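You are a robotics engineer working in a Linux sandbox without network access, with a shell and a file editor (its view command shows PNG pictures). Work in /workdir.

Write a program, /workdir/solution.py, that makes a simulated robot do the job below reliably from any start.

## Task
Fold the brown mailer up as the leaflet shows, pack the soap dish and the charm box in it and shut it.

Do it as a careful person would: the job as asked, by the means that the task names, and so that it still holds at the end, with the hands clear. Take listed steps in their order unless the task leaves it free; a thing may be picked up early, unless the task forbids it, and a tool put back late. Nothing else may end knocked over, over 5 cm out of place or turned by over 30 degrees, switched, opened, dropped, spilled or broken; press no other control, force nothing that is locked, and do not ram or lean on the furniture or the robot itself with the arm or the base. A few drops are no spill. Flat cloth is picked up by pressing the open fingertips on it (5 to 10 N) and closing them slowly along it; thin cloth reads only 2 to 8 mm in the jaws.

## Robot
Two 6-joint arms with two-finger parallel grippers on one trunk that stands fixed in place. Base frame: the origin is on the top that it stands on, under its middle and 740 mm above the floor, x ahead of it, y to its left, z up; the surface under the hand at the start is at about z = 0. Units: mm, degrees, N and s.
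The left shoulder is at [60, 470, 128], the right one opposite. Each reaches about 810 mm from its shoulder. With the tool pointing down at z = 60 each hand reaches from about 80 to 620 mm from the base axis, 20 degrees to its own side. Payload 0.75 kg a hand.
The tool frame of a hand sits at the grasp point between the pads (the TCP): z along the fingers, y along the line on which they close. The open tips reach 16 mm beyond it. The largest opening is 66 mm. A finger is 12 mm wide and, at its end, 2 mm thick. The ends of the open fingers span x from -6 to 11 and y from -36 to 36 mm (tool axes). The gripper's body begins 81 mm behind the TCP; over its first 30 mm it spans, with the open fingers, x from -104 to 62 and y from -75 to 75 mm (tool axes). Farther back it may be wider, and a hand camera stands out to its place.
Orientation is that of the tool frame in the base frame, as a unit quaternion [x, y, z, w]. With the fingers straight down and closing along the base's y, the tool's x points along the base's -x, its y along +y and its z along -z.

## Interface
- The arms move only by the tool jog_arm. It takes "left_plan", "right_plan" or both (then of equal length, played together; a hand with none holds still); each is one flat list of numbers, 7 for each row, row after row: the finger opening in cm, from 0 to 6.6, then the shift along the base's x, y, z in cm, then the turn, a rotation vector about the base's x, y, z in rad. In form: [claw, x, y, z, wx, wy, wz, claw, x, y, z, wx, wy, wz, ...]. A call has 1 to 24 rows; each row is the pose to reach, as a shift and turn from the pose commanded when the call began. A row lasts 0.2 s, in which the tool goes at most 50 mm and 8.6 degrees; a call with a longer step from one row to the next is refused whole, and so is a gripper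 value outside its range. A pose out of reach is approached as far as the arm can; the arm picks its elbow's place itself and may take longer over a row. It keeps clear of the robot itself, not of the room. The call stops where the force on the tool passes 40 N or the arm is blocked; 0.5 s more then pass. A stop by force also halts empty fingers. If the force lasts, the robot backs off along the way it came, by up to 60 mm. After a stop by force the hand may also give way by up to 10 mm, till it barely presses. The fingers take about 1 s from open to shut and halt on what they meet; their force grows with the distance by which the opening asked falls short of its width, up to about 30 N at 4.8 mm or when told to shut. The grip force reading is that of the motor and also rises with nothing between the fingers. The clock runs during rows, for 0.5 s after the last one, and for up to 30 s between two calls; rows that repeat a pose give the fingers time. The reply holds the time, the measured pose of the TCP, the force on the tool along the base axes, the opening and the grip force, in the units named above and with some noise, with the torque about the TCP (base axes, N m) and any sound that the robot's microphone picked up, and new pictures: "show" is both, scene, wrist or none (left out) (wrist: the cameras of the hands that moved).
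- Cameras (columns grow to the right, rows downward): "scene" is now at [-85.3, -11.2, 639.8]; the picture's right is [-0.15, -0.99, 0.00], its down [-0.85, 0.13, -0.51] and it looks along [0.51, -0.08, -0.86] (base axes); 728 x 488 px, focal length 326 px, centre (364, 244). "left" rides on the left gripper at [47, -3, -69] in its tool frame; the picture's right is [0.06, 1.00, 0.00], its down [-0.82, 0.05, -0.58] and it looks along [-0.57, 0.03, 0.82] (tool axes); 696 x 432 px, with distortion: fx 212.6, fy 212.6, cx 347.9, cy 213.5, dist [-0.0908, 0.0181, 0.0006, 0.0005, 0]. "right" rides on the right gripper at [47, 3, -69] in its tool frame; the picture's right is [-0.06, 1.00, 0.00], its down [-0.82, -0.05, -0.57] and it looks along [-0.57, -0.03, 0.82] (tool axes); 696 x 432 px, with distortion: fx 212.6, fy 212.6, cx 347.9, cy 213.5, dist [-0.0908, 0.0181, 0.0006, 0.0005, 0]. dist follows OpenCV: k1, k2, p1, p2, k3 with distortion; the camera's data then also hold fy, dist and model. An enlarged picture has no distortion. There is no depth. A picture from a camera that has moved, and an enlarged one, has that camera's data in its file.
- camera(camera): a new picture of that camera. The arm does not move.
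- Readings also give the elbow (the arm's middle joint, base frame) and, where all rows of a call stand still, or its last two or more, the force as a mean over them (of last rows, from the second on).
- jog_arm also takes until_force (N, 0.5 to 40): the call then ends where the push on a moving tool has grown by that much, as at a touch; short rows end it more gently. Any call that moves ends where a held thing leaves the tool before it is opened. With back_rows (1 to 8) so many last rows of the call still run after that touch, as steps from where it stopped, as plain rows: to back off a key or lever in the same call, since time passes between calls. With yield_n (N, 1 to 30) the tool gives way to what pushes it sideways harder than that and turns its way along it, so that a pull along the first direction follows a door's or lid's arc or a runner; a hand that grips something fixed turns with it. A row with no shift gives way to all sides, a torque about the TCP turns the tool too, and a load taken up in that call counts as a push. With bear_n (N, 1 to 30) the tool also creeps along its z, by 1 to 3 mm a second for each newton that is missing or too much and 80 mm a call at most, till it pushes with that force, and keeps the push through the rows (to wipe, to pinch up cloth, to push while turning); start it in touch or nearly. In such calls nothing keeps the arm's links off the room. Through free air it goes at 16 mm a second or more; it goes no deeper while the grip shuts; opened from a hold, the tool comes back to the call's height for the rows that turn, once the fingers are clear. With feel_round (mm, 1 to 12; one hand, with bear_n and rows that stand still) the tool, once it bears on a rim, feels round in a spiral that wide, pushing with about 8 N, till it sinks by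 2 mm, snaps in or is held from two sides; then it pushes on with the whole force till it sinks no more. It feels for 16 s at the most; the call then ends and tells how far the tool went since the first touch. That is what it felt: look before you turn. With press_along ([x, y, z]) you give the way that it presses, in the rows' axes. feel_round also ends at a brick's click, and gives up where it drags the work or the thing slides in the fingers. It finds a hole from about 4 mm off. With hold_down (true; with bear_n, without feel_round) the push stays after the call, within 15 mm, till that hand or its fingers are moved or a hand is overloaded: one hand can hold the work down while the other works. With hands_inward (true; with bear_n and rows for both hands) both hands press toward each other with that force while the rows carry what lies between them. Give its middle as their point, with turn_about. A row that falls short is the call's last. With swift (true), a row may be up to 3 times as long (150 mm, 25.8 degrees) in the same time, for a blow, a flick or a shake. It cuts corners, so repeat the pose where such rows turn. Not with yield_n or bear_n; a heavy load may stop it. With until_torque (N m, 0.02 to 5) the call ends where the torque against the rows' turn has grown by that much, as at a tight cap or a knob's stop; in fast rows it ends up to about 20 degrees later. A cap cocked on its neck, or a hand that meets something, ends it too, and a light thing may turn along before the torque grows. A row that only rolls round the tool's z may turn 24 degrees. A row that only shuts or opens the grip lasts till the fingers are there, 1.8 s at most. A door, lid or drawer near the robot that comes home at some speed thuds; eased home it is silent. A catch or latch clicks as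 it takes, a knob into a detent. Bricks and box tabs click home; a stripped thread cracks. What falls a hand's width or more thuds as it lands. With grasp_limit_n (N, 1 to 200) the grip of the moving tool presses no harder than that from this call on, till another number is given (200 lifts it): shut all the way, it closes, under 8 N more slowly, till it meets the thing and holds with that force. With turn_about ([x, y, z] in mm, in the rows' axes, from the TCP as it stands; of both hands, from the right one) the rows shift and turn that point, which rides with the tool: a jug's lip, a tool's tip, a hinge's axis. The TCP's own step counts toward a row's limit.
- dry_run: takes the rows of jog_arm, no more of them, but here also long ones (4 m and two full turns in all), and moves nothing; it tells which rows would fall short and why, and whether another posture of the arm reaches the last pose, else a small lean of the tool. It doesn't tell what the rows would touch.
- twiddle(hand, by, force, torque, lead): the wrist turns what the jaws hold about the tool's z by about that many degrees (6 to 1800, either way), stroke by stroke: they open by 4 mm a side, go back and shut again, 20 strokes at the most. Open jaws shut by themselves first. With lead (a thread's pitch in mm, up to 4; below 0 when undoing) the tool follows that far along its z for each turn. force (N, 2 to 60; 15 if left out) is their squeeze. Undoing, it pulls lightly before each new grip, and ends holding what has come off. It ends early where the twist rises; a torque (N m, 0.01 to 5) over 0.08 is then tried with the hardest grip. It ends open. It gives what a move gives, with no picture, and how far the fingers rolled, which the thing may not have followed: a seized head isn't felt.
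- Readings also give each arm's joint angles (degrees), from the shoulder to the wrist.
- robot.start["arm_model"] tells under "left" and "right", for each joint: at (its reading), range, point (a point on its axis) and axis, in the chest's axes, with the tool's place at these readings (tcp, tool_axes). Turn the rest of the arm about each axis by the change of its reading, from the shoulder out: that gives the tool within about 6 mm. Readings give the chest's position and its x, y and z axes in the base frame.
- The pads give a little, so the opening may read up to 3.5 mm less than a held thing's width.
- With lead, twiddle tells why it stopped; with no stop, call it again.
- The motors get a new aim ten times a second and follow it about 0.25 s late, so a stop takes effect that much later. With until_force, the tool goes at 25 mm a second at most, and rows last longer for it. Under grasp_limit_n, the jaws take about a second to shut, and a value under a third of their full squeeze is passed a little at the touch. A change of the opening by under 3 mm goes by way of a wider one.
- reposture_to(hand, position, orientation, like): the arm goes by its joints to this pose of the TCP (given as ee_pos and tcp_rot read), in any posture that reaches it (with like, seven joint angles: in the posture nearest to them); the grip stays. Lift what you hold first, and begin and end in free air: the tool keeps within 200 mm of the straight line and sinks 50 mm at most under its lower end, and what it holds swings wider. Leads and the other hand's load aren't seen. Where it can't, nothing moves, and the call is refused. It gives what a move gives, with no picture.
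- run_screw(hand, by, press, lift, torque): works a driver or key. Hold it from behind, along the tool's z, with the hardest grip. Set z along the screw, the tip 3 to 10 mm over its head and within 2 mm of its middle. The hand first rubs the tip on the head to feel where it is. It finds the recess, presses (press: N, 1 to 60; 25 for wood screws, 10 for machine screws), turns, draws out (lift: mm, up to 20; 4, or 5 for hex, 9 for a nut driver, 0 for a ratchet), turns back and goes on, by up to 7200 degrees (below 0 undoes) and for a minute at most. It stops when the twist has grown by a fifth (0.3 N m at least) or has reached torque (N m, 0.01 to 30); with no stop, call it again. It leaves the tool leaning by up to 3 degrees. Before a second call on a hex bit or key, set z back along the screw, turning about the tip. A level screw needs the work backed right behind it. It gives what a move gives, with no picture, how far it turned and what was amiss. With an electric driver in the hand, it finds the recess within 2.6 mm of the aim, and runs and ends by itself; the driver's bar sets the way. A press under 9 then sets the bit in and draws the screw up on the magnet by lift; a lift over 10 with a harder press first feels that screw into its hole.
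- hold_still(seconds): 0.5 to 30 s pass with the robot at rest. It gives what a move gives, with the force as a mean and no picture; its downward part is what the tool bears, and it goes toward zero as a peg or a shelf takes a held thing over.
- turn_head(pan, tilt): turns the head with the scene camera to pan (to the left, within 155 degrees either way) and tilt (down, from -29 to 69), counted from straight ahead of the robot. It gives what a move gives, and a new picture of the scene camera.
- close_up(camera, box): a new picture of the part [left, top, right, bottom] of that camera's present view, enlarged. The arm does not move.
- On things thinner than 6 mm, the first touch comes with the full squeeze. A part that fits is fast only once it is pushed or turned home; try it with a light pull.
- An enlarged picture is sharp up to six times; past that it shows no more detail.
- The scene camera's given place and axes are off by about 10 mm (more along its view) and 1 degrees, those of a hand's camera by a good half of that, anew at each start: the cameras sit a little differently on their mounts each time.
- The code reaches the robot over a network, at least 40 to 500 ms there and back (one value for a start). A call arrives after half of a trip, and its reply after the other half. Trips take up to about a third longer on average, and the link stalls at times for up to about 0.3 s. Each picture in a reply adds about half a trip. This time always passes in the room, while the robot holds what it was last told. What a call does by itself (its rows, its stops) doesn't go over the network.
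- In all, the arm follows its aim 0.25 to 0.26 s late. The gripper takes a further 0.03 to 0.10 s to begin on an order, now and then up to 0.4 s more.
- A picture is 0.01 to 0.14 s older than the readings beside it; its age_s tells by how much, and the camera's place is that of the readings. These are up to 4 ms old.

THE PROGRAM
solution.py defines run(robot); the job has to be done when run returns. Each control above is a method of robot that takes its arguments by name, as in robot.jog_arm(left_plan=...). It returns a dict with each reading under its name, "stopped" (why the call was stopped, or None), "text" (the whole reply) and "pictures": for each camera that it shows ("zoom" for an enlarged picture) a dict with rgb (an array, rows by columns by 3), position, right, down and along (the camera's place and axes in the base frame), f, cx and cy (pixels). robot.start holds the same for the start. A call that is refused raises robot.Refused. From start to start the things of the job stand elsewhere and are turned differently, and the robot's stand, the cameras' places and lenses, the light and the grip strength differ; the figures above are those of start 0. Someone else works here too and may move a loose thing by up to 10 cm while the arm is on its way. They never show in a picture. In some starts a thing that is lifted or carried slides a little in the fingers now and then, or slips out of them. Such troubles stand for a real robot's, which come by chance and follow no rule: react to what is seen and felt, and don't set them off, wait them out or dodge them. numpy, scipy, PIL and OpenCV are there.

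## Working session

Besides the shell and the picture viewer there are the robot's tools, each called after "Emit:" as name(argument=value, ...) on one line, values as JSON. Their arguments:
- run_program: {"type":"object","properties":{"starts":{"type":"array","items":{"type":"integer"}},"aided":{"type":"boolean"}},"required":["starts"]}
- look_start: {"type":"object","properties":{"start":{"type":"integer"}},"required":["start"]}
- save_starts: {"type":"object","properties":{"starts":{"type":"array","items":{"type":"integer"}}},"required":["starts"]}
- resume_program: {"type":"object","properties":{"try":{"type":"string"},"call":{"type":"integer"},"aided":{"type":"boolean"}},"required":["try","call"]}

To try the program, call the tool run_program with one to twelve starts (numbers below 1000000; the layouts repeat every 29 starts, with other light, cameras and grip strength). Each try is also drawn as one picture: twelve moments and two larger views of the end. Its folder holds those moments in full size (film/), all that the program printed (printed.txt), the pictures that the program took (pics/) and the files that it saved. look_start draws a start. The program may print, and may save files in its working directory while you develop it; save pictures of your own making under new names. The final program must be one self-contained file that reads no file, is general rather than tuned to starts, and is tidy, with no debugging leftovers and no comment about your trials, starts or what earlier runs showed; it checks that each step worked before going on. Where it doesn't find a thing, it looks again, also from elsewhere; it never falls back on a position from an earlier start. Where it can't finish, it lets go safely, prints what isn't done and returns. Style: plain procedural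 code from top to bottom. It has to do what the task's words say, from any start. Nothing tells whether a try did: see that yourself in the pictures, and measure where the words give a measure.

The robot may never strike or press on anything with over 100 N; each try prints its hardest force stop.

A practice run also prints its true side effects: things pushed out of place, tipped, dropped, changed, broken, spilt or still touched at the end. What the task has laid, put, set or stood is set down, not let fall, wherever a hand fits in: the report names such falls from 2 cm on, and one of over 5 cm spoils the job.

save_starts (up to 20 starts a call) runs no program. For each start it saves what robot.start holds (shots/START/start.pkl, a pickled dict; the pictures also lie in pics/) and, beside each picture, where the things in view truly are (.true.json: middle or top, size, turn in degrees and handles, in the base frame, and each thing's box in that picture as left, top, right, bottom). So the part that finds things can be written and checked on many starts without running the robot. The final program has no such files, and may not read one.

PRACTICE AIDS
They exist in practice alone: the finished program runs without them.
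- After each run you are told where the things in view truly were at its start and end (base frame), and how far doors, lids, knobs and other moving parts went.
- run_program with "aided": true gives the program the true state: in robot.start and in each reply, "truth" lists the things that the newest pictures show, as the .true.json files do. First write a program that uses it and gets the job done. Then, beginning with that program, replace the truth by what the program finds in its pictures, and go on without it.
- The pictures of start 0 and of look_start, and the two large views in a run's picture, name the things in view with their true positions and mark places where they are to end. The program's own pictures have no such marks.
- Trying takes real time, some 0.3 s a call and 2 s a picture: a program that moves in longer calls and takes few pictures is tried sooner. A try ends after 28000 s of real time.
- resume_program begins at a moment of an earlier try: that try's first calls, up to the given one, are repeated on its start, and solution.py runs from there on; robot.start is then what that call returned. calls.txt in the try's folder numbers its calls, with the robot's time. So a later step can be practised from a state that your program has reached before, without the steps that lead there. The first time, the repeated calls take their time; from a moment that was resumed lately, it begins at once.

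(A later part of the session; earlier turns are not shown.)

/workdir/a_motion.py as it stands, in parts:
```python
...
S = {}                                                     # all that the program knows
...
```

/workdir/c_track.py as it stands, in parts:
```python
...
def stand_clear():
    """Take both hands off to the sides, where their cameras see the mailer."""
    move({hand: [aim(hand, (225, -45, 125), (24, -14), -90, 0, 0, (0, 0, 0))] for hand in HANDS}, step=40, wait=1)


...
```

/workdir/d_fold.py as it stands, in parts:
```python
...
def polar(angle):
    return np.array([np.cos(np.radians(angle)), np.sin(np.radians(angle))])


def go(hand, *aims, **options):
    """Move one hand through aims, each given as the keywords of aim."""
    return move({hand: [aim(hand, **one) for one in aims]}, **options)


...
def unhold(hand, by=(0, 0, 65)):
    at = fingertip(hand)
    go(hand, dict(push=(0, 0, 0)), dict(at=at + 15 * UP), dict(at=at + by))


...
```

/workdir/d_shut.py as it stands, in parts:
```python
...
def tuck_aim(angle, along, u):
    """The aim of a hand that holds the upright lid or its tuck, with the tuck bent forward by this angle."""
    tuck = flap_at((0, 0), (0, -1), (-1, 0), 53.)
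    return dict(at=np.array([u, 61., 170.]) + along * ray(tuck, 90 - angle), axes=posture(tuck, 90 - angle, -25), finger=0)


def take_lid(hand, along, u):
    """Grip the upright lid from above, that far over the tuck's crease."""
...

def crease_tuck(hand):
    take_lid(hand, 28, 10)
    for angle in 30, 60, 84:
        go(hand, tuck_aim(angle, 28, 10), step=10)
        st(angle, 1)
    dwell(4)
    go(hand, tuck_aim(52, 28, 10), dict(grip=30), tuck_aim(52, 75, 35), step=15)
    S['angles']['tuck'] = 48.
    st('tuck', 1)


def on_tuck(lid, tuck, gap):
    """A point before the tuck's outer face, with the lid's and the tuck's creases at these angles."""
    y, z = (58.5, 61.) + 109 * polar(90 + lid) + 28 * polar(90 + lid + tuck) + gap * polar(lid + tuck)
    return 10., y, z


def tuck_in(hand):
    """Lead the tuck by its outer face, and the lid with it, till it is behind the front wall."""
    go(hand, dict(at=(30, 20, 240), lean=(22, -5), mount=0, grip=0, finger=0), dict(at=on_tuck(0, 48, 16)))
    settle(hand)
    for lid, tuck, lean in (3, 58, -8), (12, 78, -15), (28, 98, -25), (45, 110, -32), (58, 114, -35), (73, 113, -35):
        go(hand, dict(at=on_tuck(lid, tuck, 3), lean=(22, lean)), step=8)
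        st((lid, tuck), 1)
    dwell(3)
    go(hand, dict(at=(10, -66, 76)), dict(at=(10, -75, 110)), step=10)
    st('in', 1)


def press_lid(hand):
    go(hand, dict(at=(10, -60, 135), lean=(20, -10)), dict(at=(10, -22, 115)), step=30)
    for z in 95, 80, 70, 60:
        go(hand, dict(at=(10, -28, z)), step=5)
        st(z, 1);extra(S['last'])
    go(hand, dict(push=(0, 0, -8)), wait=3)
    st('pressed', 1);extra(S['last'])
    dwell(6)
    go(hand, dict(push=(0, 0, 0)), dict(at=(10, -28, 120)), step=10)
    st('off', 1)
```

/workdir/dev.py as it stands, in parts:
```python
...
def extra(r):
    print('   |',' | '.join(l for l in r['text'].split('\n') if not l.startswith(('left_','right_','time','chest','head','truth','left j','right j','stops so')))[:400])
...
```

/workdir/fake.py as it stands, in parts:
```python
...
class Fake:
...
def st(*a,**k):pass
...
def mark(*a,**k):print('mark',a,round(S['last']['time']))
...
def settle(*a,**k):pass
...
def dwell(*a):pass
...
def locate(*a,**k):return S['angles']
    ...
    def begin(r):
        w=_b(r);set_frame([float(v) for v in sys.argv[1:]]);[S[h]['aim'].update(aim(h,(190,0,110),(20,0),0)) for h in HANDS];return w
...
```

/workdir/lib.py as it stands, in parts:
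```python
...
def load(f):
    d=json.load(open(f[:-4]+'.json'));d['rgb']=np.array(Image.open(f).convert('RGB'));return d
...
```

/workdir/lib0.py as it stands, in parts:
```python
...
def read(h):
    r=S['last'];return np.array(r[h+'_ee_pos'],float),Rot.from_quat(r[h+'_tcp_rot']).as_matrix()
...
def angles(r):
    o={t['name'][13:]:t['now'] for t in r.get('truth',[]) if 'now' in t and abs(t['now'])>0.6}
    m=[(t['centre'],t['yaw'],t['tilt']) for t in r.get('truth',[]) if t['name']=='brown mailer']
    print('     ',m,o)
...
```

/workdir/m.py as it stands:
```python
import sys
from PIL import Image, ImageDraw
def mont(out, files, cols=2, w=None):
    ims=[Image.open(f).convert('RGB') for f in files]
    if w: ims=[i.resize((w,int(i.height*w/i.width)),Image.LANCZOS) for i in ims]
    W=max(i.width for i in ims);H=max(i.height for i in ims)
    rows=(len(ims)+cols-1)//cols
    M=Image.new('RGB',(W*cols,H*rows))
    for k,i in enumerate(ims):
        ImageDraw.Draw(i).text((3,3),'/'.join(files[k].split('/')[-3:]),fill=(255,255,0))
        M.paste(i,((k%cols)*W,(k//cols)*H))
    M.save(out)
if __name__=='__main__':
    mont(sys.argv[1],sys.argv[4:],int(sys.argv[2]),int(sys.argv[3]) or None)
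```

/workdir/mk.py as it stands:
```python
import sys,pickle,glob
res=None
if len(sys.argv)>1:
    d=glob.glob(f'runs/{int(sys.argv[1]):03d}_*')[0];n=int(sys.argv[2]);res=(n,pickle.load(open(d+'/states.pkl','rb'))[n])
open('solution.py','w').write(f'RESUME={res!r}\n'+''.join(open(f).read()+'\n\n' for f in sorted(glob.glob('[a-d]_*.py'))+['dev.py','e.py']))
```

```bash
cd /workdir && python3 - <<'E'
s=open('d_shut.py').read()
i=s.index('def crease_tuck')
s=s[:i]+'''def crease_tuck(hand):
    take_lid(hand, 28, 10)
    for angle, back in (30, 0), (60, 5), (84, 18):
        one = tuck_aim(angle, 28, 10)
        go(hand, {**one, 'at': one['at'] + (0, back, 0)}, step=10)
        st(angle, 1)
    dwell(5)
    go(hand, tuck_aim(55, 28, 10), dict(grip=30), tuck_aim(55, 75, 35), step=15)
    S['angles']['tuck'] = 54.
    st('tuck', 1)


def on_lid(lid, back):
    """A point of the lid's outer face, that far back from the tuck's crease."""
    return np.r_[10., (57.5, 61.) + (109 - back) * polar(90 + lid) + 1.5 * polar(lid)]


def on_tuck(lid, tuck, along, gap=0):
    """A point of the tuck's outer face, with the lid's and the tuck's creases at these angles."""
    return np.r_[10., (57.5, 61.) + 109 * polar(90 + lid) + along * polar(90 + lid + tuck) + (1.5 + gap) * polar(lid + tuck)]


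def tuck_in(hand):
    """Bend the tuck under with one finger, pinch it and the lid between both, and lead it behind the front wall."""
    def leaning(angle):
        return tuck_aim(angle, 0, 0)['axes']
    go(hand, dict(at=(30, 10, 250), axes=leaning(0), grip=66, finger=-1), dict(at=on_tuck(0, 54, 42, 14)))
    settle(hand)
    for lid, tuck, along in (1, 56, 42), (4, 75, 40), (10, 95, 38), (16, 110, 37), (20, 118, 36):
        go(hand, dict(at=on_tuck(lid, tuck, along)), step=6)
        st((lid, tuck), 1)
    mark('bent')
    for lid in 22, 35, 50, 60, 68:
        front, back = on_tuck(lid, 117, 36), on_lid(lid, 30)
        _, y, z = back - front
        go(hand, dict(at=front, axes=leaning(np.degrees(np.arctan2(z, y))), grip=np.hypot(y, z) / 1.03), step=8)
        st(lid, 1)
    mark('entered')
    for lid, lean, grip in (68, 25, 50), (72, 8, 62), (80, 5, 62), (88, 5, 62):
        go(hand, dict(at=on_lid(lid, 30), axes=leaning(lean), grip=grip, finger=1), step=6)
        st(lid, 1);extra(S['last'])


def press_lid(hand):
    go(hand, dict(at=on_lid(91, 30), push=(0, 0, -8)), wait=3)
    st('pressed', 1);extra(S['last'])
    dwell(8)
    go(hand, dict(push=(0, 0, 0)), dict(at=(10, -22, 150)), step=10)
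    st('off', 1)
'''
open('d_shut.py','w').write(s)
E
cat > e.py <<'E'
def run(robot):
    robot=begin(robot)
    crease_tuck('right');mark('creased')
    tuck_in('right');mark('tucked')
    press_lid('right')
    unhold('left',(40,0,50));go('right',dict(at=(200,-30,170)));stand_clear()
    locate({'lid':40})
    dwell(20);st('end',1)
E
python3 mk.py 76 452 && python3 fake.py
```

```text
mark ('creased',) 786
mark ('bent',) 796
mark ('entered',) 803
   | 
   | 
   | 
   | 
mark ('tucked',) 809
   | 
time 822.9999999999987
```

Emit:
resume_program(try="076_start16", call=452, aided=true)

```text
start 16: the program ran to its end; ended at 878 s after 61 calls; force stops 0; side effects: none; picture: runs/077_start16/film.png
truly, at the start (base frame, mm): brown mailer middle [215.0, -18.0, 2.0], turned 88.0 degrees; soap dish middle [146.0, 312.0, 9.0], turned -58.0 degrees; brown mailer inside top [211.0, -18.0, 3.0], turned 88.0 degrees; charm box middle [223.0, -353.0, 9.0], turned 34.0 degrees; brown mailer right front ear middle [303.0, 89.0, 2.0], turned to -0.0 degrees (shut 90.0, open 0.0); brown mailer right outer wall middle [219.0, 100.0, 2.0], turned to -0.0 degrees (shut 90.0, open 0.0); brown mailer right wall top middle [219.0, 132.0, 2.0], turned to 0.0 degrees (shut 90.0, open 0.0); brown mailer right inner wall middle [220.0, 165.0, 2.0], turned to 0.0 degrees (shut 90.0, open 0.0); brown mailer front wall middle [301.0, -21.0, 2.0], turned to 0.0 degrees (shut 90.0, open 0.0); brown mailer left front ear middle [296.0, -131.0, 2.0], turned to -0.0 degrees (shut 90.0, open 0.0); brown mailer right back ear middle [134.0, 94.0, 2.0], turned to 0.0 degrees (shut 90.0, open 0.0); brown mailer left wall top middle [211.0, -169.0, 2.0], turned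 to 0.0 degrees (shut 90.0, open 0.0); brown mailer left outer wall middle [212.0, -136.0, 2.0], turned to -0.0 degrees (shut 90.0, open 0.0); brown mailer left inner wall middle [210.0, -201.0, 2.0], turned to 0.0 degrees (shut 90.0, open 0.0); brown mailer back wall middle [129.0, -16.0, 2.0], turned to -0.0 degrees (shut 90.0, open 0.0); brown mailer left back ear middle [127.0, -126.0, 2.0], turned to 0.0 degrees (shut 90.0, open 0.0)
truly, at the end (base frame, mm): brown mailer left wall top middle [227.0, -90.0, 61.0], turned to 82.0 degrees (shut 90.0, open 0.0); brown mailer right wall top middle [225.0, 80.0, 61.0], turned to 83.0 degrees (shut 90.0, open 0.0); brown mailer left front ear middle [261.0, -90.0, 31.0], turned to 89.5 degrees (shut 90.0, open 0.0); brown mailer right front ear middle [258.0, 81.0, 31.0], turned to 89.5 degrees (shut 90.0, open 0.0); brown mailer left outer wall middle [227.0, -93.0, 31.0], turned to 89.6 degrees (shut 90.0, open 0.0); brown mailer right outer wall middle [225.0, 84.0, 31.0], turned to 89.6 degrees (shut 90.0, open 0.0); brown mailer left inner wall middle [227.0, -86.0, 32.0], turned to 97.3 degrees (shut 90.0, open 0.0); brown mailer left lid wing middle [227.0, -82.0, 37.0], turned to 89.0 degrees (shut 90.0, open 0.0); brown mailer right inner wall middle [225.0, 77.0, 32.0], turned to 96.3 degrees (shut 90.0, open 0.0); brown mailer right lid wing middle [225.0, 72.0, 37.0], turned to 89.0 degrees (shut 90.0, open 0.0); brown mailer lid middle [226.0, -5.0, 58.0], turned to 91.1 degrees (shut 90.0, open 0.0); brown mailer front wall middle [284.0, -4.0, 31.0], turned to 86.2 degrees (shut 90.0, open 0.0); brown mailer back wall middle [170.0, -6.0, 31.0], turned to 91.3 degrees (shut 90.0, open 0.0)
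truly, parts that move: brown mailer right front ear turns from 90 (shut) to 0 (open) degrees: -0 at the start, -0 to 90 on the way, 89.5 at the end; brown mailer right outer wall turns from 90 (shut) to 0 (open) degrees: -0 at the start, -0 to 90.4 on the way, 89.6 at the end; brown mailer right wall top turns from 90 (shut) to 0 (open) degrees: 0 at the start, 0 to 83 on the way, 83 at the end; brown mailer right inner wall turns from 90 (shut) to 0 (open) degrees: 0 at the start, 0 to 96.7 on the way, 96.3 at the end; brown mailer front wall turns from 90 (shut) to 0 (open) degrees: 0 at the start, 0 to 86.3 on the way, 86.2 at the end; brown mailer left front ear turns from 90 (shut) to 0 (open) degrees: -0 at the start, -0 to 89.5 on the way, 89.5 at the end; brown mailer right back ear turns from 90 (shut) to 0 (open) degrees: 0 at the start, 0 to 90 on the way, 89.5 at the end; brown mailer left wall top turns from 90 (shut) to 0 (open) degrees: 0 at the start, 0 to 82 on the way, 82 at the end
6 llwg=86 lwt=82 l=17 rbe=90 rfe=90 riw=96 rlwg=85 row=90 rwt=83 tf=119 [(225, -5, 2, 90.0, 0)]
  35 l[ 84.8 -38.9  62.7] F[ 0  1 15]w0 r[  8.7 -21.7 124.1] F[3 3 2]w37 Z=108 bw=91 fw=86 liw=97 llwg=86 lwt=82 l=30 rbe=90 rfe=90 riw=96 rlwg=86 row=90 rwt=83 [(225, -5, 2, 91.0, 0)]
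  50 l[ 84.8 -39.   62.7] F[ 0  0 15]w0 r[  9.  -36.6 101.1] F[2 2 3]w37 Z=98 fw=86 lfe=90 liw=97 llwg=88 lwt=82 l=46 rbe=90 rfe=90 riw=96 rlwg=88 row=90 rwt=83 [(226, -5, 2, 91.0, 0)]
  60 l[ 84.8 -39.   62.7] F[ 1  1 15]w0 r[  9.  -42.8  84.8] F[0 2 3]w37 Z=91 fw=86 lfe=90 liw=97 llwg=88 lwt=82 l=56 rbe=90 rfe=90 riw=96 rlwg=88 row=90 rwt=83 [(226, -5, 2, 90.0, 0)]
  68 l[ 84.8 -39.   62.7] F[ 0  0 16]w0 r[  8.7 -45.3  70.8] F[0 1 3]w37 Z=83 fw=86 lfe=90 liw=97 llwg=88 lwt=82 l=64 rbe=90 rfe=90 riw=96 rlwg=88 row=90 rwt=83 [(226, -5, 2, 90.0, 0)]
MARK 492 entered t 822.5
  68 l[ 84.8 -39.   62.7] F[ 1  1 15]w0 r[  8.6 -14.3  94.2] F[-1  0  3]w50 Z=83 fw=86 lfe=90 liw=97 llwg=88 lwt=82 l=65 rbe=90 rfe=90 riw=96 rlwg=88 row=90 rwt=83 [(225, -5, 2, 90.0, 0)]
   | 
  72 l[ 84.8 -39.   62.7] F[ 1  0 15]w0 r[  6.8 -11.2  89.3] F[-1  2  3]w63 Z=80 fw=86 lfe=90 liw=97 llwg=88 lwt=82 l=68 rbe=90 rfe=90 riw=96 rlwg=89 row=90 rwt=83 [(226, -5, 2, 91.0, 0)]
   | 
  80 l[ 84.8 -39.1  62.7] F[ 0  1 15]w0 r[  6.7 -15.   78. ] F[-1  0  3]w62 Z=71 fw=86 lfe=90 liw=97 llwg=89 lwt=82 l=77 rbe=90 rfe=90 riw=96 rlwg=89 row=90 rwt=83 [(226, -5, 2, 91.0, 0)]
   | 
  88 l[ 84.9 -39.1  62.7] F[ 0  2 16]w0 r[  6.4 -17.5  68. ] F[1 1 2]w62 Z=64 fw=86 lfe=90 liw=97 llwg=89 lwt=82 l=85 rbe=90 rfe=90 riw=96 rlwg=89 row=90 rwt=83 [(226, -5, 2, 91.0, 0)]
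   | 
MARK 500 tucked t 829.4
  pressed l[ 84.9 -39.1  62.6] F[ 0  1 16]w0 r[  7.5 -17.4  60.2] F[-2 -1  8]w62 Z=58 fw=86 lfe=90 liw=97 llwg=89 lwt=82 l=91 rbe=90 rfe=90 riw=96 rlwg=89 row=90 rwt=83 [(226, -5, 2, 91.0, 0)]
   | 
  off l[ 84.8 -39.2  62.7] F[ 0  1 15]w0 r[  8.9 -20.3 147. ] F[ 1  0 -1]w62 Z=58 bw=91 fw=86 lfe=90 llwg=89 lwt=82 l=91 rbe=90 rfe=90 riw=96 rlwg=89 row=90 rwt=83 [(226, -5, 2, 91.0, 0)]
   locate [225.4  -3.3  90.7] [ 1.  -0.3  0.4] front=88 back=86 lid=-28 tuck=54 wing1=88 back ear1=88 front ear1=88 outer1=90 top1=85 inner1=95 wing-1=89 back ear-1=88 front ear-1=88 outer-1=91 top-1=85 inner-1=95 | true lbe=90 lfe=90 liw=97 llwg=89 low=90 lwt=82 rbe=90 rfe=90 riw=96 rlwg=89 row=90 rwt=83 [(226, -5, 2, 91.0, 0)]
  end Z=58 bw=91 fw=86 lfe=90 liw=97 llwg=89 low=90 lwt=82 l=91 rfe=90 riw=96 rlwg=89 row=90 rwt=83 [(226, -5, 2, 91.0, 0)]
```

```bash
cd /workdir; head -14 runs/077_start16/printed.txt | cut -c1-240; grep -o "brown mailer [a-z ]*turns[^;]*" runs/077_start16/*.txt | head
```

```text
  lid l[ 84.8 -38.8  62.7] F[ 0  0 14]w0 r[ 11.4  63.4 197.6] F[-3  0  0]w2 Z=115 bw=88 fw=86 llwg=86 lwt=82 rbe=90 rfe=90 riw=97 rlwg=86 row=90 rwt=83 [(225, -4, 2, 90.0, 0)]
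  30 l[ 84.8 -38.8  62.7] F[ 0  1 16]w0 r[ 11.5  43.2 195.5] F[ 0 -1  0]w2 Z=116 bw=88 fw=86 llwg=86 lwt=82 l=3 rbe=90 rfe=90 riw=97 rlwg=86 row=90 rwt=83 tf=25 [(226, -5, 2, 91.0, 0)]
  60 l[ 84.7 -38.8  62.7] F[ 0  1 15]w0 r[ 11.8  38.5 185. ] F[1 0 0]w2 Z=115 bw=88 fw=86 llwg=86 lwt=82 rbe=90 rfe=90 riw=96 rlwg=86 row=90 rwt=83 tf=59 [(225, -5, 2, 90.0, 0)]
  84 l[ 84.7 -38.8  62.7] F[ 0  0 15]w0 r[ 11.9  46.6 172.6] F[-1 -2  0]w2 Z=115 bw=86 fw=86 llwg=86 lwt=82 l=-3 rbe=90 rfe=90 riw=96 rlwg=86 row=90 rwt=83 tf=89 [(225, -5, 2, 90.0, 0)]
  tuck l[ 84.7 -38.7  62.7] F[ 1  1 16]w0 r[ 35.5   1.  211.6] F[ 1  2 -1]w30 Z=115 bw=86 fw=86 llwg=86 lwt=82 rbe=90 rfe=90 riw=96 rlwg=86 row=90 rwt=83 tf=51 [(225, -5, 2, 91.0, 0)]
MARK 469 creased t 799.0
  (1, 56) l[ 84.7 -38.8  62.7] F[ 0  1 15]w0 r[  9.7  21.9 197.4] F[-1  1  2]w66 Z=115 bw=86 fw=86 llwg=86 lwt=82 l=4 rbe=90 rfe=90 riw=96 rlwg=85 row=90 rwt=83 tf=59 [(225, -5, 2, 91.0, 0)]
  (4, 75) l[ 84.7 -38.8  62.7] F[ 0  0 15]w0 r[  9.8  12.3 183. ] F[-1  0  3]w66 Z=115 bw=86 fw=86 llwg=86 lwt=82 l=6 rbe=90 rfe=90 riw=96 rlwg=85 row=90 rwt=83 tf=76 [(225, -5, 2, 90.0, 0)]
  (10, 95) l[ 84.7 -38.8  62.7] F[ 0  0 16]w0 r[  9.9   1.  165. ] F[ 0 -1  3]w66 Z=115 bw=86 fw=86 llwg=86 lwt=82 l=12 rbe=90 rfe=90 riw=96 rlwg=85 row=90 rwt=83 tf=92 [(225, -5, 2, 90.0, 0)]
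  (16, 110) l[ 84.8 -38.8  62.7] F[ 0  1 15]w0 r[  9.3  -4.1 151.2] F[1 0 4]w66 Z=114 bw=87 fw=86 llwg=86 lwt=82 l=14 rbe=90 rfe=90 riw=96 rlwg=85 row=90 rwt=83 tf=104 [(225, -5, 2, 90.0, 0)]
  (20, 118) l[ 84.8 -38.8  62.7] F[-1  1 16]w0 r[  8.8  -6.6 144.1] F[0 0 4]w66 Z=114 bw=88 fw=86 llwg=86 lwt=82 l=14 rbe=90 rfe=90 riw=96 rlwg=85 row=90 rwt=83 tf=111 [(225, -5, 2, 90.0, 0)]
MARK 482 bent t 813.6
  22 l[ 84.8 -38.8  62.7] F[ 1  0 15]w0 r[  8.9  -5.6 139.1] F[5 2 1]w37 Z=113 bw=91 fw=86 llwg=86 lwt=82 l=17 rbe=90 rfe=90 riw=96 rlwg=85 row=90 rwt=83 tf=119 [(225, -5, 2, 90.0, 0)]
  35 l[ 84.8 -38.9  62.7] F[ 0  1 15]w0 r[  8.7 -21.7 124.1] F[3 3 2]w37 Z=108 bw=91 fw=86 liw=97 llwg=86 lwt=82 l=30 rbe=90 rfe=90 riw=96 rlwg=86 row=90 rwt=83 [(225, -5, 2, 91.0, 0)]
```

View /workdir/runs/077_start16/film.png

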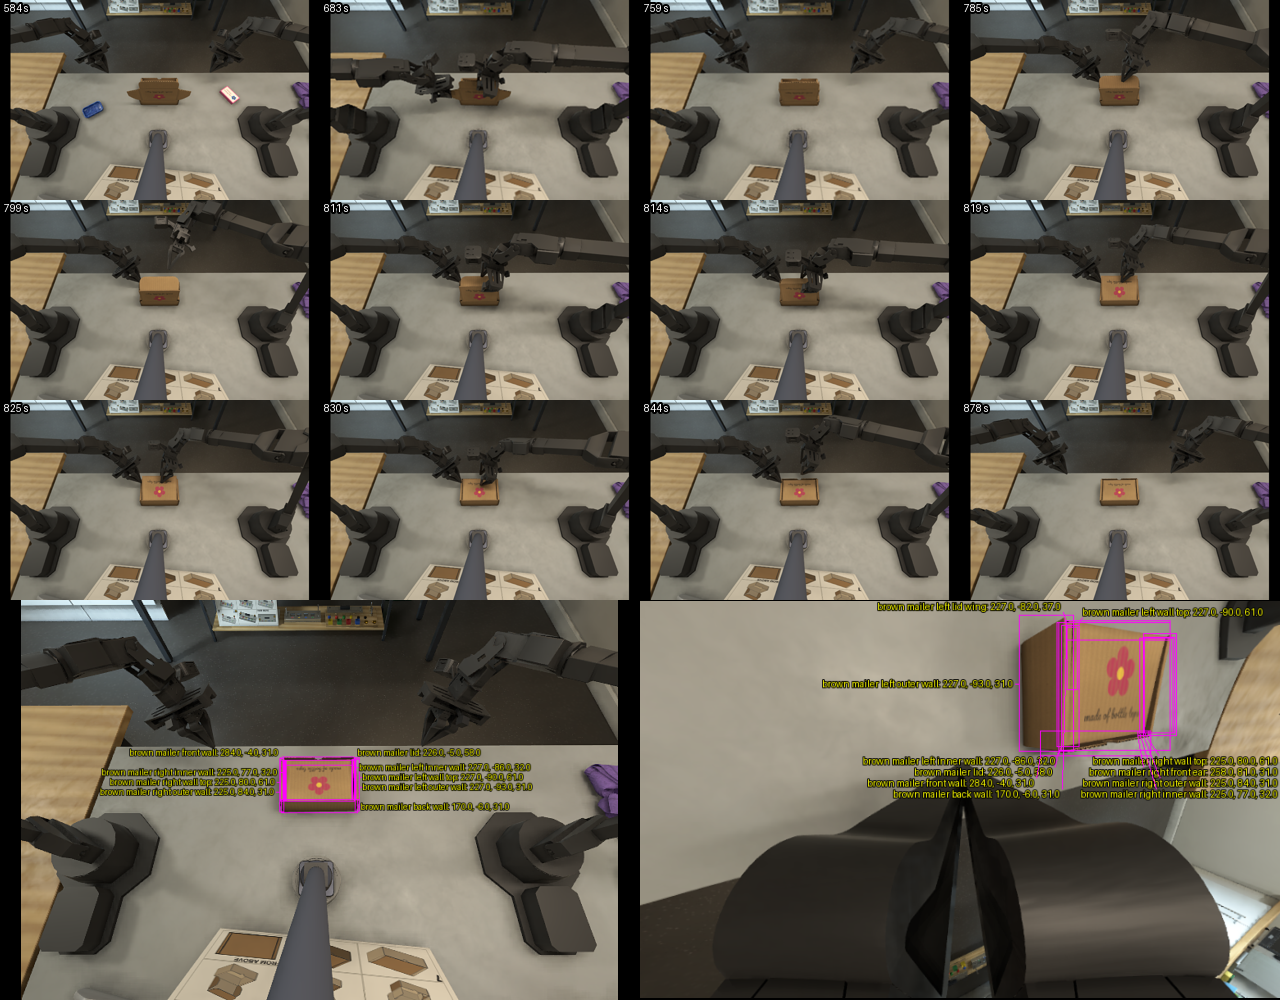

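```bash
cd /workdir && cp d_shut.py v/d_shut_077.py && python3 - <<'E'
import json,glob,numpy as np
for n in range(29):
    t=json.load(open(glob.glob(f'shots/{n}/pics/*scene.true.json')[0]))
    t=t if isinstance(t,list) else t.get('things',t)
    d={x['name']:x for x in t}
    def f(k):
        if k not in d: return '   -   '
        x=d[k];c=x['centre'];s=''
        if k!='brown mailer':
            s=' r=%d'%np.hypot(c[0]-60,abs(c[1])-470)
        return '(%4d,%4d) %4d%s'%(c[0],c[1],x['yaw'],s)
    print(n,f('brown mailer'),'| soap',f('soap dish'),'| charm',f('charm box'),[ (k,[int(v) for v in d[k]['centre']]) for k in d if not k.startswith('brown') and k not in('soap dish','charm box')])
E
python3 m.py v/a.png 4 500 shots/{0,6,7,9,15,12,14,19}/pics/*scene.png; ls shots/0/pics
```

```text
0 (  99,-143)  -97 | soap ( 310,-415)  176 r=255 | charm ( 183, 131) -167 r=360 [('marbled canister', [565, 380, 55]), ('folded teal t-shirt', [361, 662, 10]), ('pen pot', [560, 250, 49]), ('leaflet', [504, -131, 133]), ('tape dispenser', [535, -470, 36])]
1 ( 202,  26)   93 | soap ( 235, 400)   36 r=188 | charm (  27,-192)  -15 r=279 []
2 ( 176,  -4)   75 | soap (  63, 269) -146 r=201 | charm ( 185,-298)  166 r=212 []
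3 ( 214,  -6)   54 | soap ( 199, 308)   30 r=213 | charm ( 139,-269) -176 r=215 []
4 ( 204,  -6)  113 | soap ( 174, 316)  -58 r=191 | charm ( 228,-292)  -89 r=244 []
5 ( 179, -11)  112 | soap ( 266, 284) -108 r=277 | charm ( 251,-348)   73 r=226 []
6 ( 167,  60)  -51 | soap (  65,-316)  140 r=154 | charm ( 143, 325)   36 r=167 [('leaflet', [510, 13, 133])]
7 ( 118, -41)   92 | soap ( 221, 286)  -80 r=244 | charm (  30,-337)   -8 r=136 []
8 ( 158,  50)   62 | soap ( 190, 361) -166 r=169 | charm ( 258,-290)   71 r=267 []
9 ( 181, -19)   80 | soap ( 117, 319) -145 r=161 | charm ( 290,-229)  122 r=333 []
10 ( 189, -24)   78 | soap (  64, 221)  -65 r=249 | charm ( 141,-287) -162 r=200 []
11 ( 165, -61)   62 | soap ( 177, 260)   11 r=240 | charm ( 150,-346) -155 r=153 []
12 ( 191, -39)   57 | soap (  35, 268)   16 r=203 | charm ( 276,-264)  170 r=298 []
13 ( 211,  19)  114 | soap ( 210, 336)  176 r=201 | charm (  79,-281)  168 r=189 []
14 ( 188, -48)   53 | soap ( 235, 227) -167 r=299 | charm ( 149,-296)  -20 r=195 []
15 ( 171,  98)  108 | soap ( 226, 423)  -32 r=172 | charm ( 127,-322)   50 r=162 [('purple t-shirt', [201, -716, 22])]
16 ( 215, -18)   88 | soap ( 146, 312)  -58 r=179 | charm ( 223,-353)   34 r=200 []
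17 ( 195,  46)  111 | soap ( 270, 399)  -55 r=221 | charm ( 205,-271) -166 r=246 []
18 ( 202,  54)   74 | soap ( 138, 315)  -55 r=173 | charm (  88,-287)   49 r=185 []
19 ( 227, -28)   72 | soap ( 124, 200)   -4 r=277 | charm (  77,-281)  -82 r=189 []
20 ( 222,  25)  105 | soap (  24, 261)  -27 r=212 | charm (  76,-277) -158 r=193 []
21 ( 184, -60)   93 | soap ( 159, 315) -133 r=183 | charm ( 254,-395)  120 r=207 []
22 ( 238, -16)   79 | soap ( 270, 337)  162 r=248 | charm (  94,-293)   88 r=180 []
23 ( 154,  -5)   57 | soap (  92, 311) -127 r=162 | charm ( 278,-180)  166 r=362 []
24 ( 176, -54)   60 | soap ( 216, 256) -120 r=264 | charm ( 260,-348)  125 r=234 []
25 ( 168,  59)  103 | soap ( 276, 314)  -45 r=266 | charm ( 253,-292)  150 r=262 []
26 ( 196,   3)  111 | soap ( 124, 313)  103 r=169 | charm ( 134,-302)  129 r=183 []
27 ( 210, -53)  116 | soap (  90, 328)  -17 r=145 | charm ( 195,-324)   -4 r=198 []
28 ( 178, -16)   91 | soap ( 198, 345)   22 r=186 | charm ( 119,-292) -164 r=187 []
000_left.json
000_left.png
000_left.true.json
000_right.json
000_right.png
000_right.true.json
000_scene.json
000_scene.png
000_scene.true.json
```

View /workdir/v/a.png

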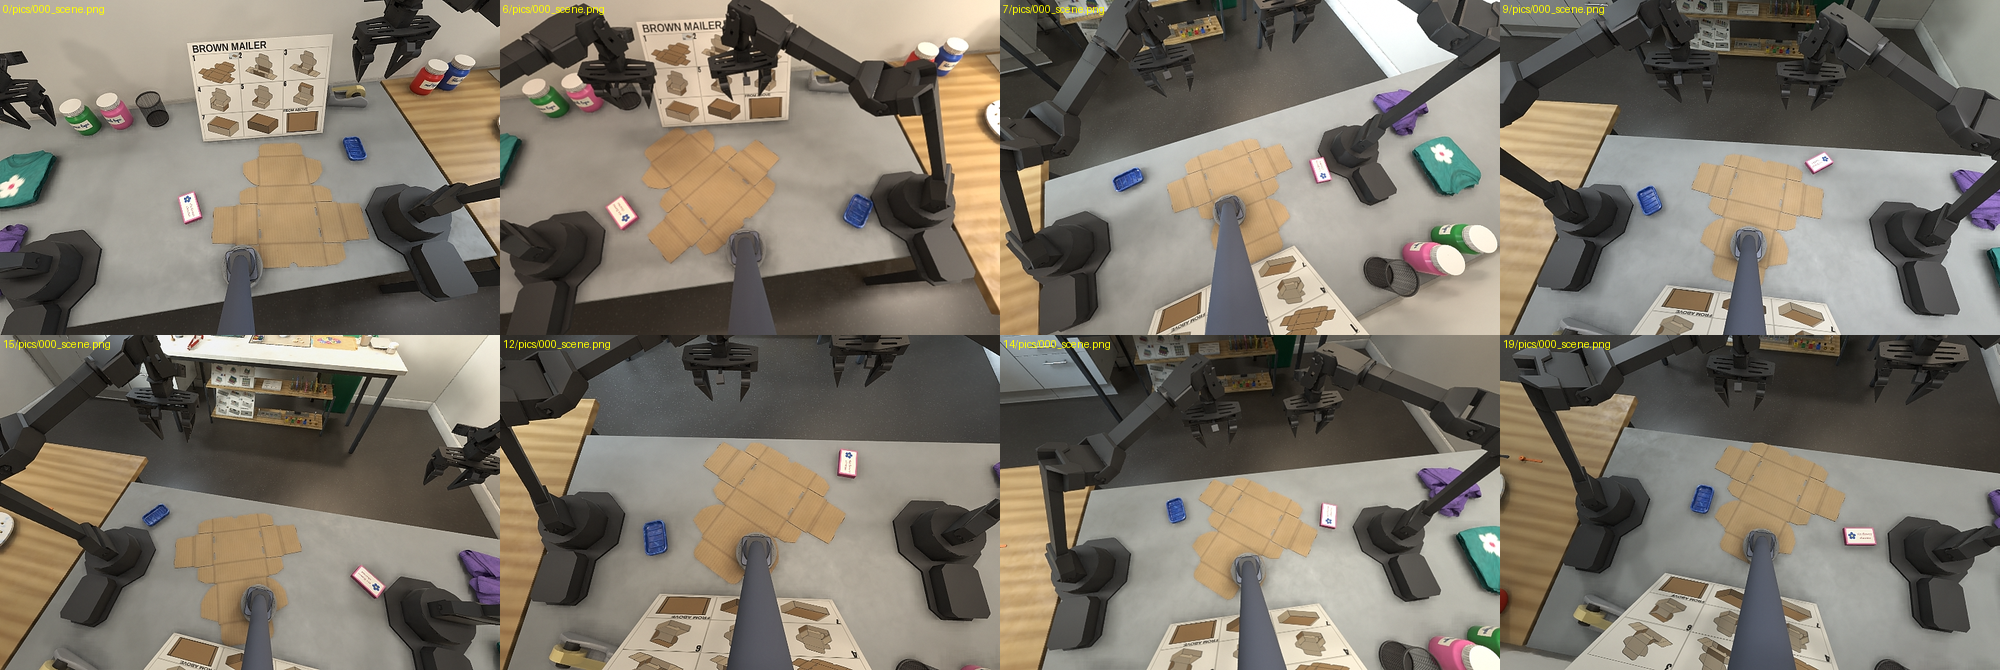

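```bash
cd /workdir && for i in 028 066 073 074 075; do echo == $i; sed -n '/^def run/,$p' runs/${i}_*/solution.py | cut -c1-220; done; cat tl.py t10.py
```

```text
== 028
def run(robot):
    robot=begin(robot)
    survey();print(pose_now());mark('surveyed')
    for P,lean,g,f in(((120,0),(30,0),0,0),((130,-140),(20,-20),66,-1),((150,122),(22,25),66,1)):
        move({h:[aim(h,(*P,30),lean,0,g,f),aim(h,(*P,10))] for h in HANDS});print([err(h) for h in HANDS]);settle(*HANDS);print([err(h) for h in HANDS])
        for z in(6,3,0,-3):
            move({h:[aim(h,(*P,z))] for h in HANDS},step=3);st(z,False)
        move({h:[aim(h,(*P,30))] for h in HANDS})


== 066
def run(robot):
    robot=begin(robot)
    flaps=lambda x,y:abs(x)>140
    bend_front_wall('left')
    move({h:[aim(h,(190,20,120),(20,0),0,0,0)] for h in HANDS})
    track_flat(lambda x,y:y>-55,40)
    st('done');mark('front wall')
    slide(np.array([323.,0,90]))
    raise_back_wall('left')
    move({h:[aim(h,(250,0,130),(20,0),0,0,0)] for h in HANDS})
    track_flat(flaps);st('t',1);mark('back wall')
    slide(np.array([235.,0,90]),flaps)
    st('slid',1);mark('slid')
    fold_ears('right',0)
    track_flat(flaps);mark('ears 1')
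    fold_ears('left',1)
    track_flat(flaps);mark('ears 2')
    raise_side_wall('left');mark('side up')
    roll_side_wall('left');picture_of('right');picture_of('left');mark('squeezed')


== 073
def run(robot):
    robot=begin(robot)
    S['angles'].update({'front':88.,('front ear',1):-13.,('front ear',-1):-13.})
    stand_clear();locate()
    raise_back_wall('left')
    stand_clear();locate({'back':8,('wing',1):10});mark('back wall')
    slide(np.array([235.,0,90]))
    mark('slid')
    fold_ears('right');mark('ears 1')
    fold_ears('left');mark('ears 2')
    raise_side_wall('left');mark('side up')
    square_walls('left');mark('squared')
    roll_side_wall('left');mark('rolled')


== 074
def run(robot):
    robot=begin(robot)
    hand='left'
    for at,lean,grip in ((54,-14,27),4,40),((61,-14,16),-8,32):
        go(hand,dict(at=at,lean=(lean,-14),grip=grip),step=6);st(grip,1)
    go(hand,dict(finger=-1))
    mark('deep')
    for g in 26,20,14,10,8:
        go(hand,dict(at=(90.5,-14,20.5),grip=g),wait=2);st(g,1);extra(S['last'])
    mark('squeezed')
    go(hand,dict(grip=12),wait=2);st('12',1);extra(S['last'])
    go(hand,dict(at=(90.5,-14,15),push=(0,0,-5)),step=3,wait=2);st('down',1);extra(S['last'])
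    go(hand,dict(push=(0,0,0),at=fingertip(hand)),dict(grip=22,at=(95,-14,20)),wait=2);st('open',1);extra(S['last'])


== 075
def run(robot):
    robot=begin(robot)
    print(seat_side_wall('left'))
    stand_clear();locate();mark('side 1')
    raise_side_wall('right');mark('side up')
    roll_side_wall('right')
    print(seat_side_wall('right'))
    stand_clear();locate();mark('side 2')


# offline tracker check: python3 tl.py RUN [call...]
import sys,glob,pickle,time
exec(''.join(open(f).read()+'\n\n' for f in sorted(glob.glob('[a-c]_*.py'))))
np.set_printoptions(precision=1,suppress=True,linewidth=200)
d=glob.glob(f'runs/{int(sys.argv[1]):03d}_*')[0];rows=[]
for f in sorted(glob.glob(d+'/loc*.pkl'),key=lambda f:int(f.split('loc')[1][:-4])):
    if sys.argv[2:] and f.split('loc')[1][:-4] not in sys.argv[2:]: continue
    L=pickle.load(open(f,'rb'))
    for s in L['sights']:
        for k in('card','valid'): s[k]=np.float32(s[k])
    t=time.time();pose,ang=fit_mailer(L['sights'],L['pose'],L['angles'],L['loose'])
    print(f.split('/')[-1],pose,' '.join(f"{''.join(map(str,k))}={v:.0f}" for k,v in ang.items() if v),'|',L['truth'],'%.1fs'%(time.time()-t))
    row=[]
    for s in L['sights']:
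        m=shadow(s,pose,faces(ang),1);im=np.dstack([m,s['card'],s['card']])*(.4+.6*s['valid'][...,None])+.15*s['valid'][...,None]
        row.append(np.uint8(np.clip(im,0,1)*255)[:432,:696])
    row[0]=cv2.resize(row[0][70:286,174:522],(696,432),interpolation=cv2.INTER_NEAREST)
    rows.append(np.hstack(row))
im=np.vstack(rows[-4:]);cv2.imwrite('v/a.png',cv2.resize(im,None,fx=.7,fy=.7,interpolation=cv2.INTER_AREA)[...,::-1])
import sys,glob,pickle,json
exec(''.join(open(f).read()+'\n\n' for f in sorted(glob.glob('[a-c]_*.py'))))
np.set_printoptions(precision=1,suppress=True,linewidth=200)
for n in range(29):
    st=pickle.load(open(f'shots/{n}/start.pkl','rb'));p=st['pictures']['scene'];p={**p,'rgb':p['rgb']*grey_gains(p['rgb'])}
    t=json.load(open(glob.glob(f'shots/{n}/pics/*scene*.true.json')[0]));t={x['name']:x for x in (t if isinstance(t,list) else t['things'])}
    f=blank_in(p);view=nudged(view_of(p),f[1]) if f else view_of(p)
    o=[]
    for name in WARES:
        w=ware_in(name,p,view)
        o.append(None if w is None else np.r_[w[:2]-t[name]['centre'][:2],(w[2]-t[name]['yaw']+90)%180-90])
    print(n,*o, None if not f else f[0][:2]-t['brown mailer']['centre'][:2])
```

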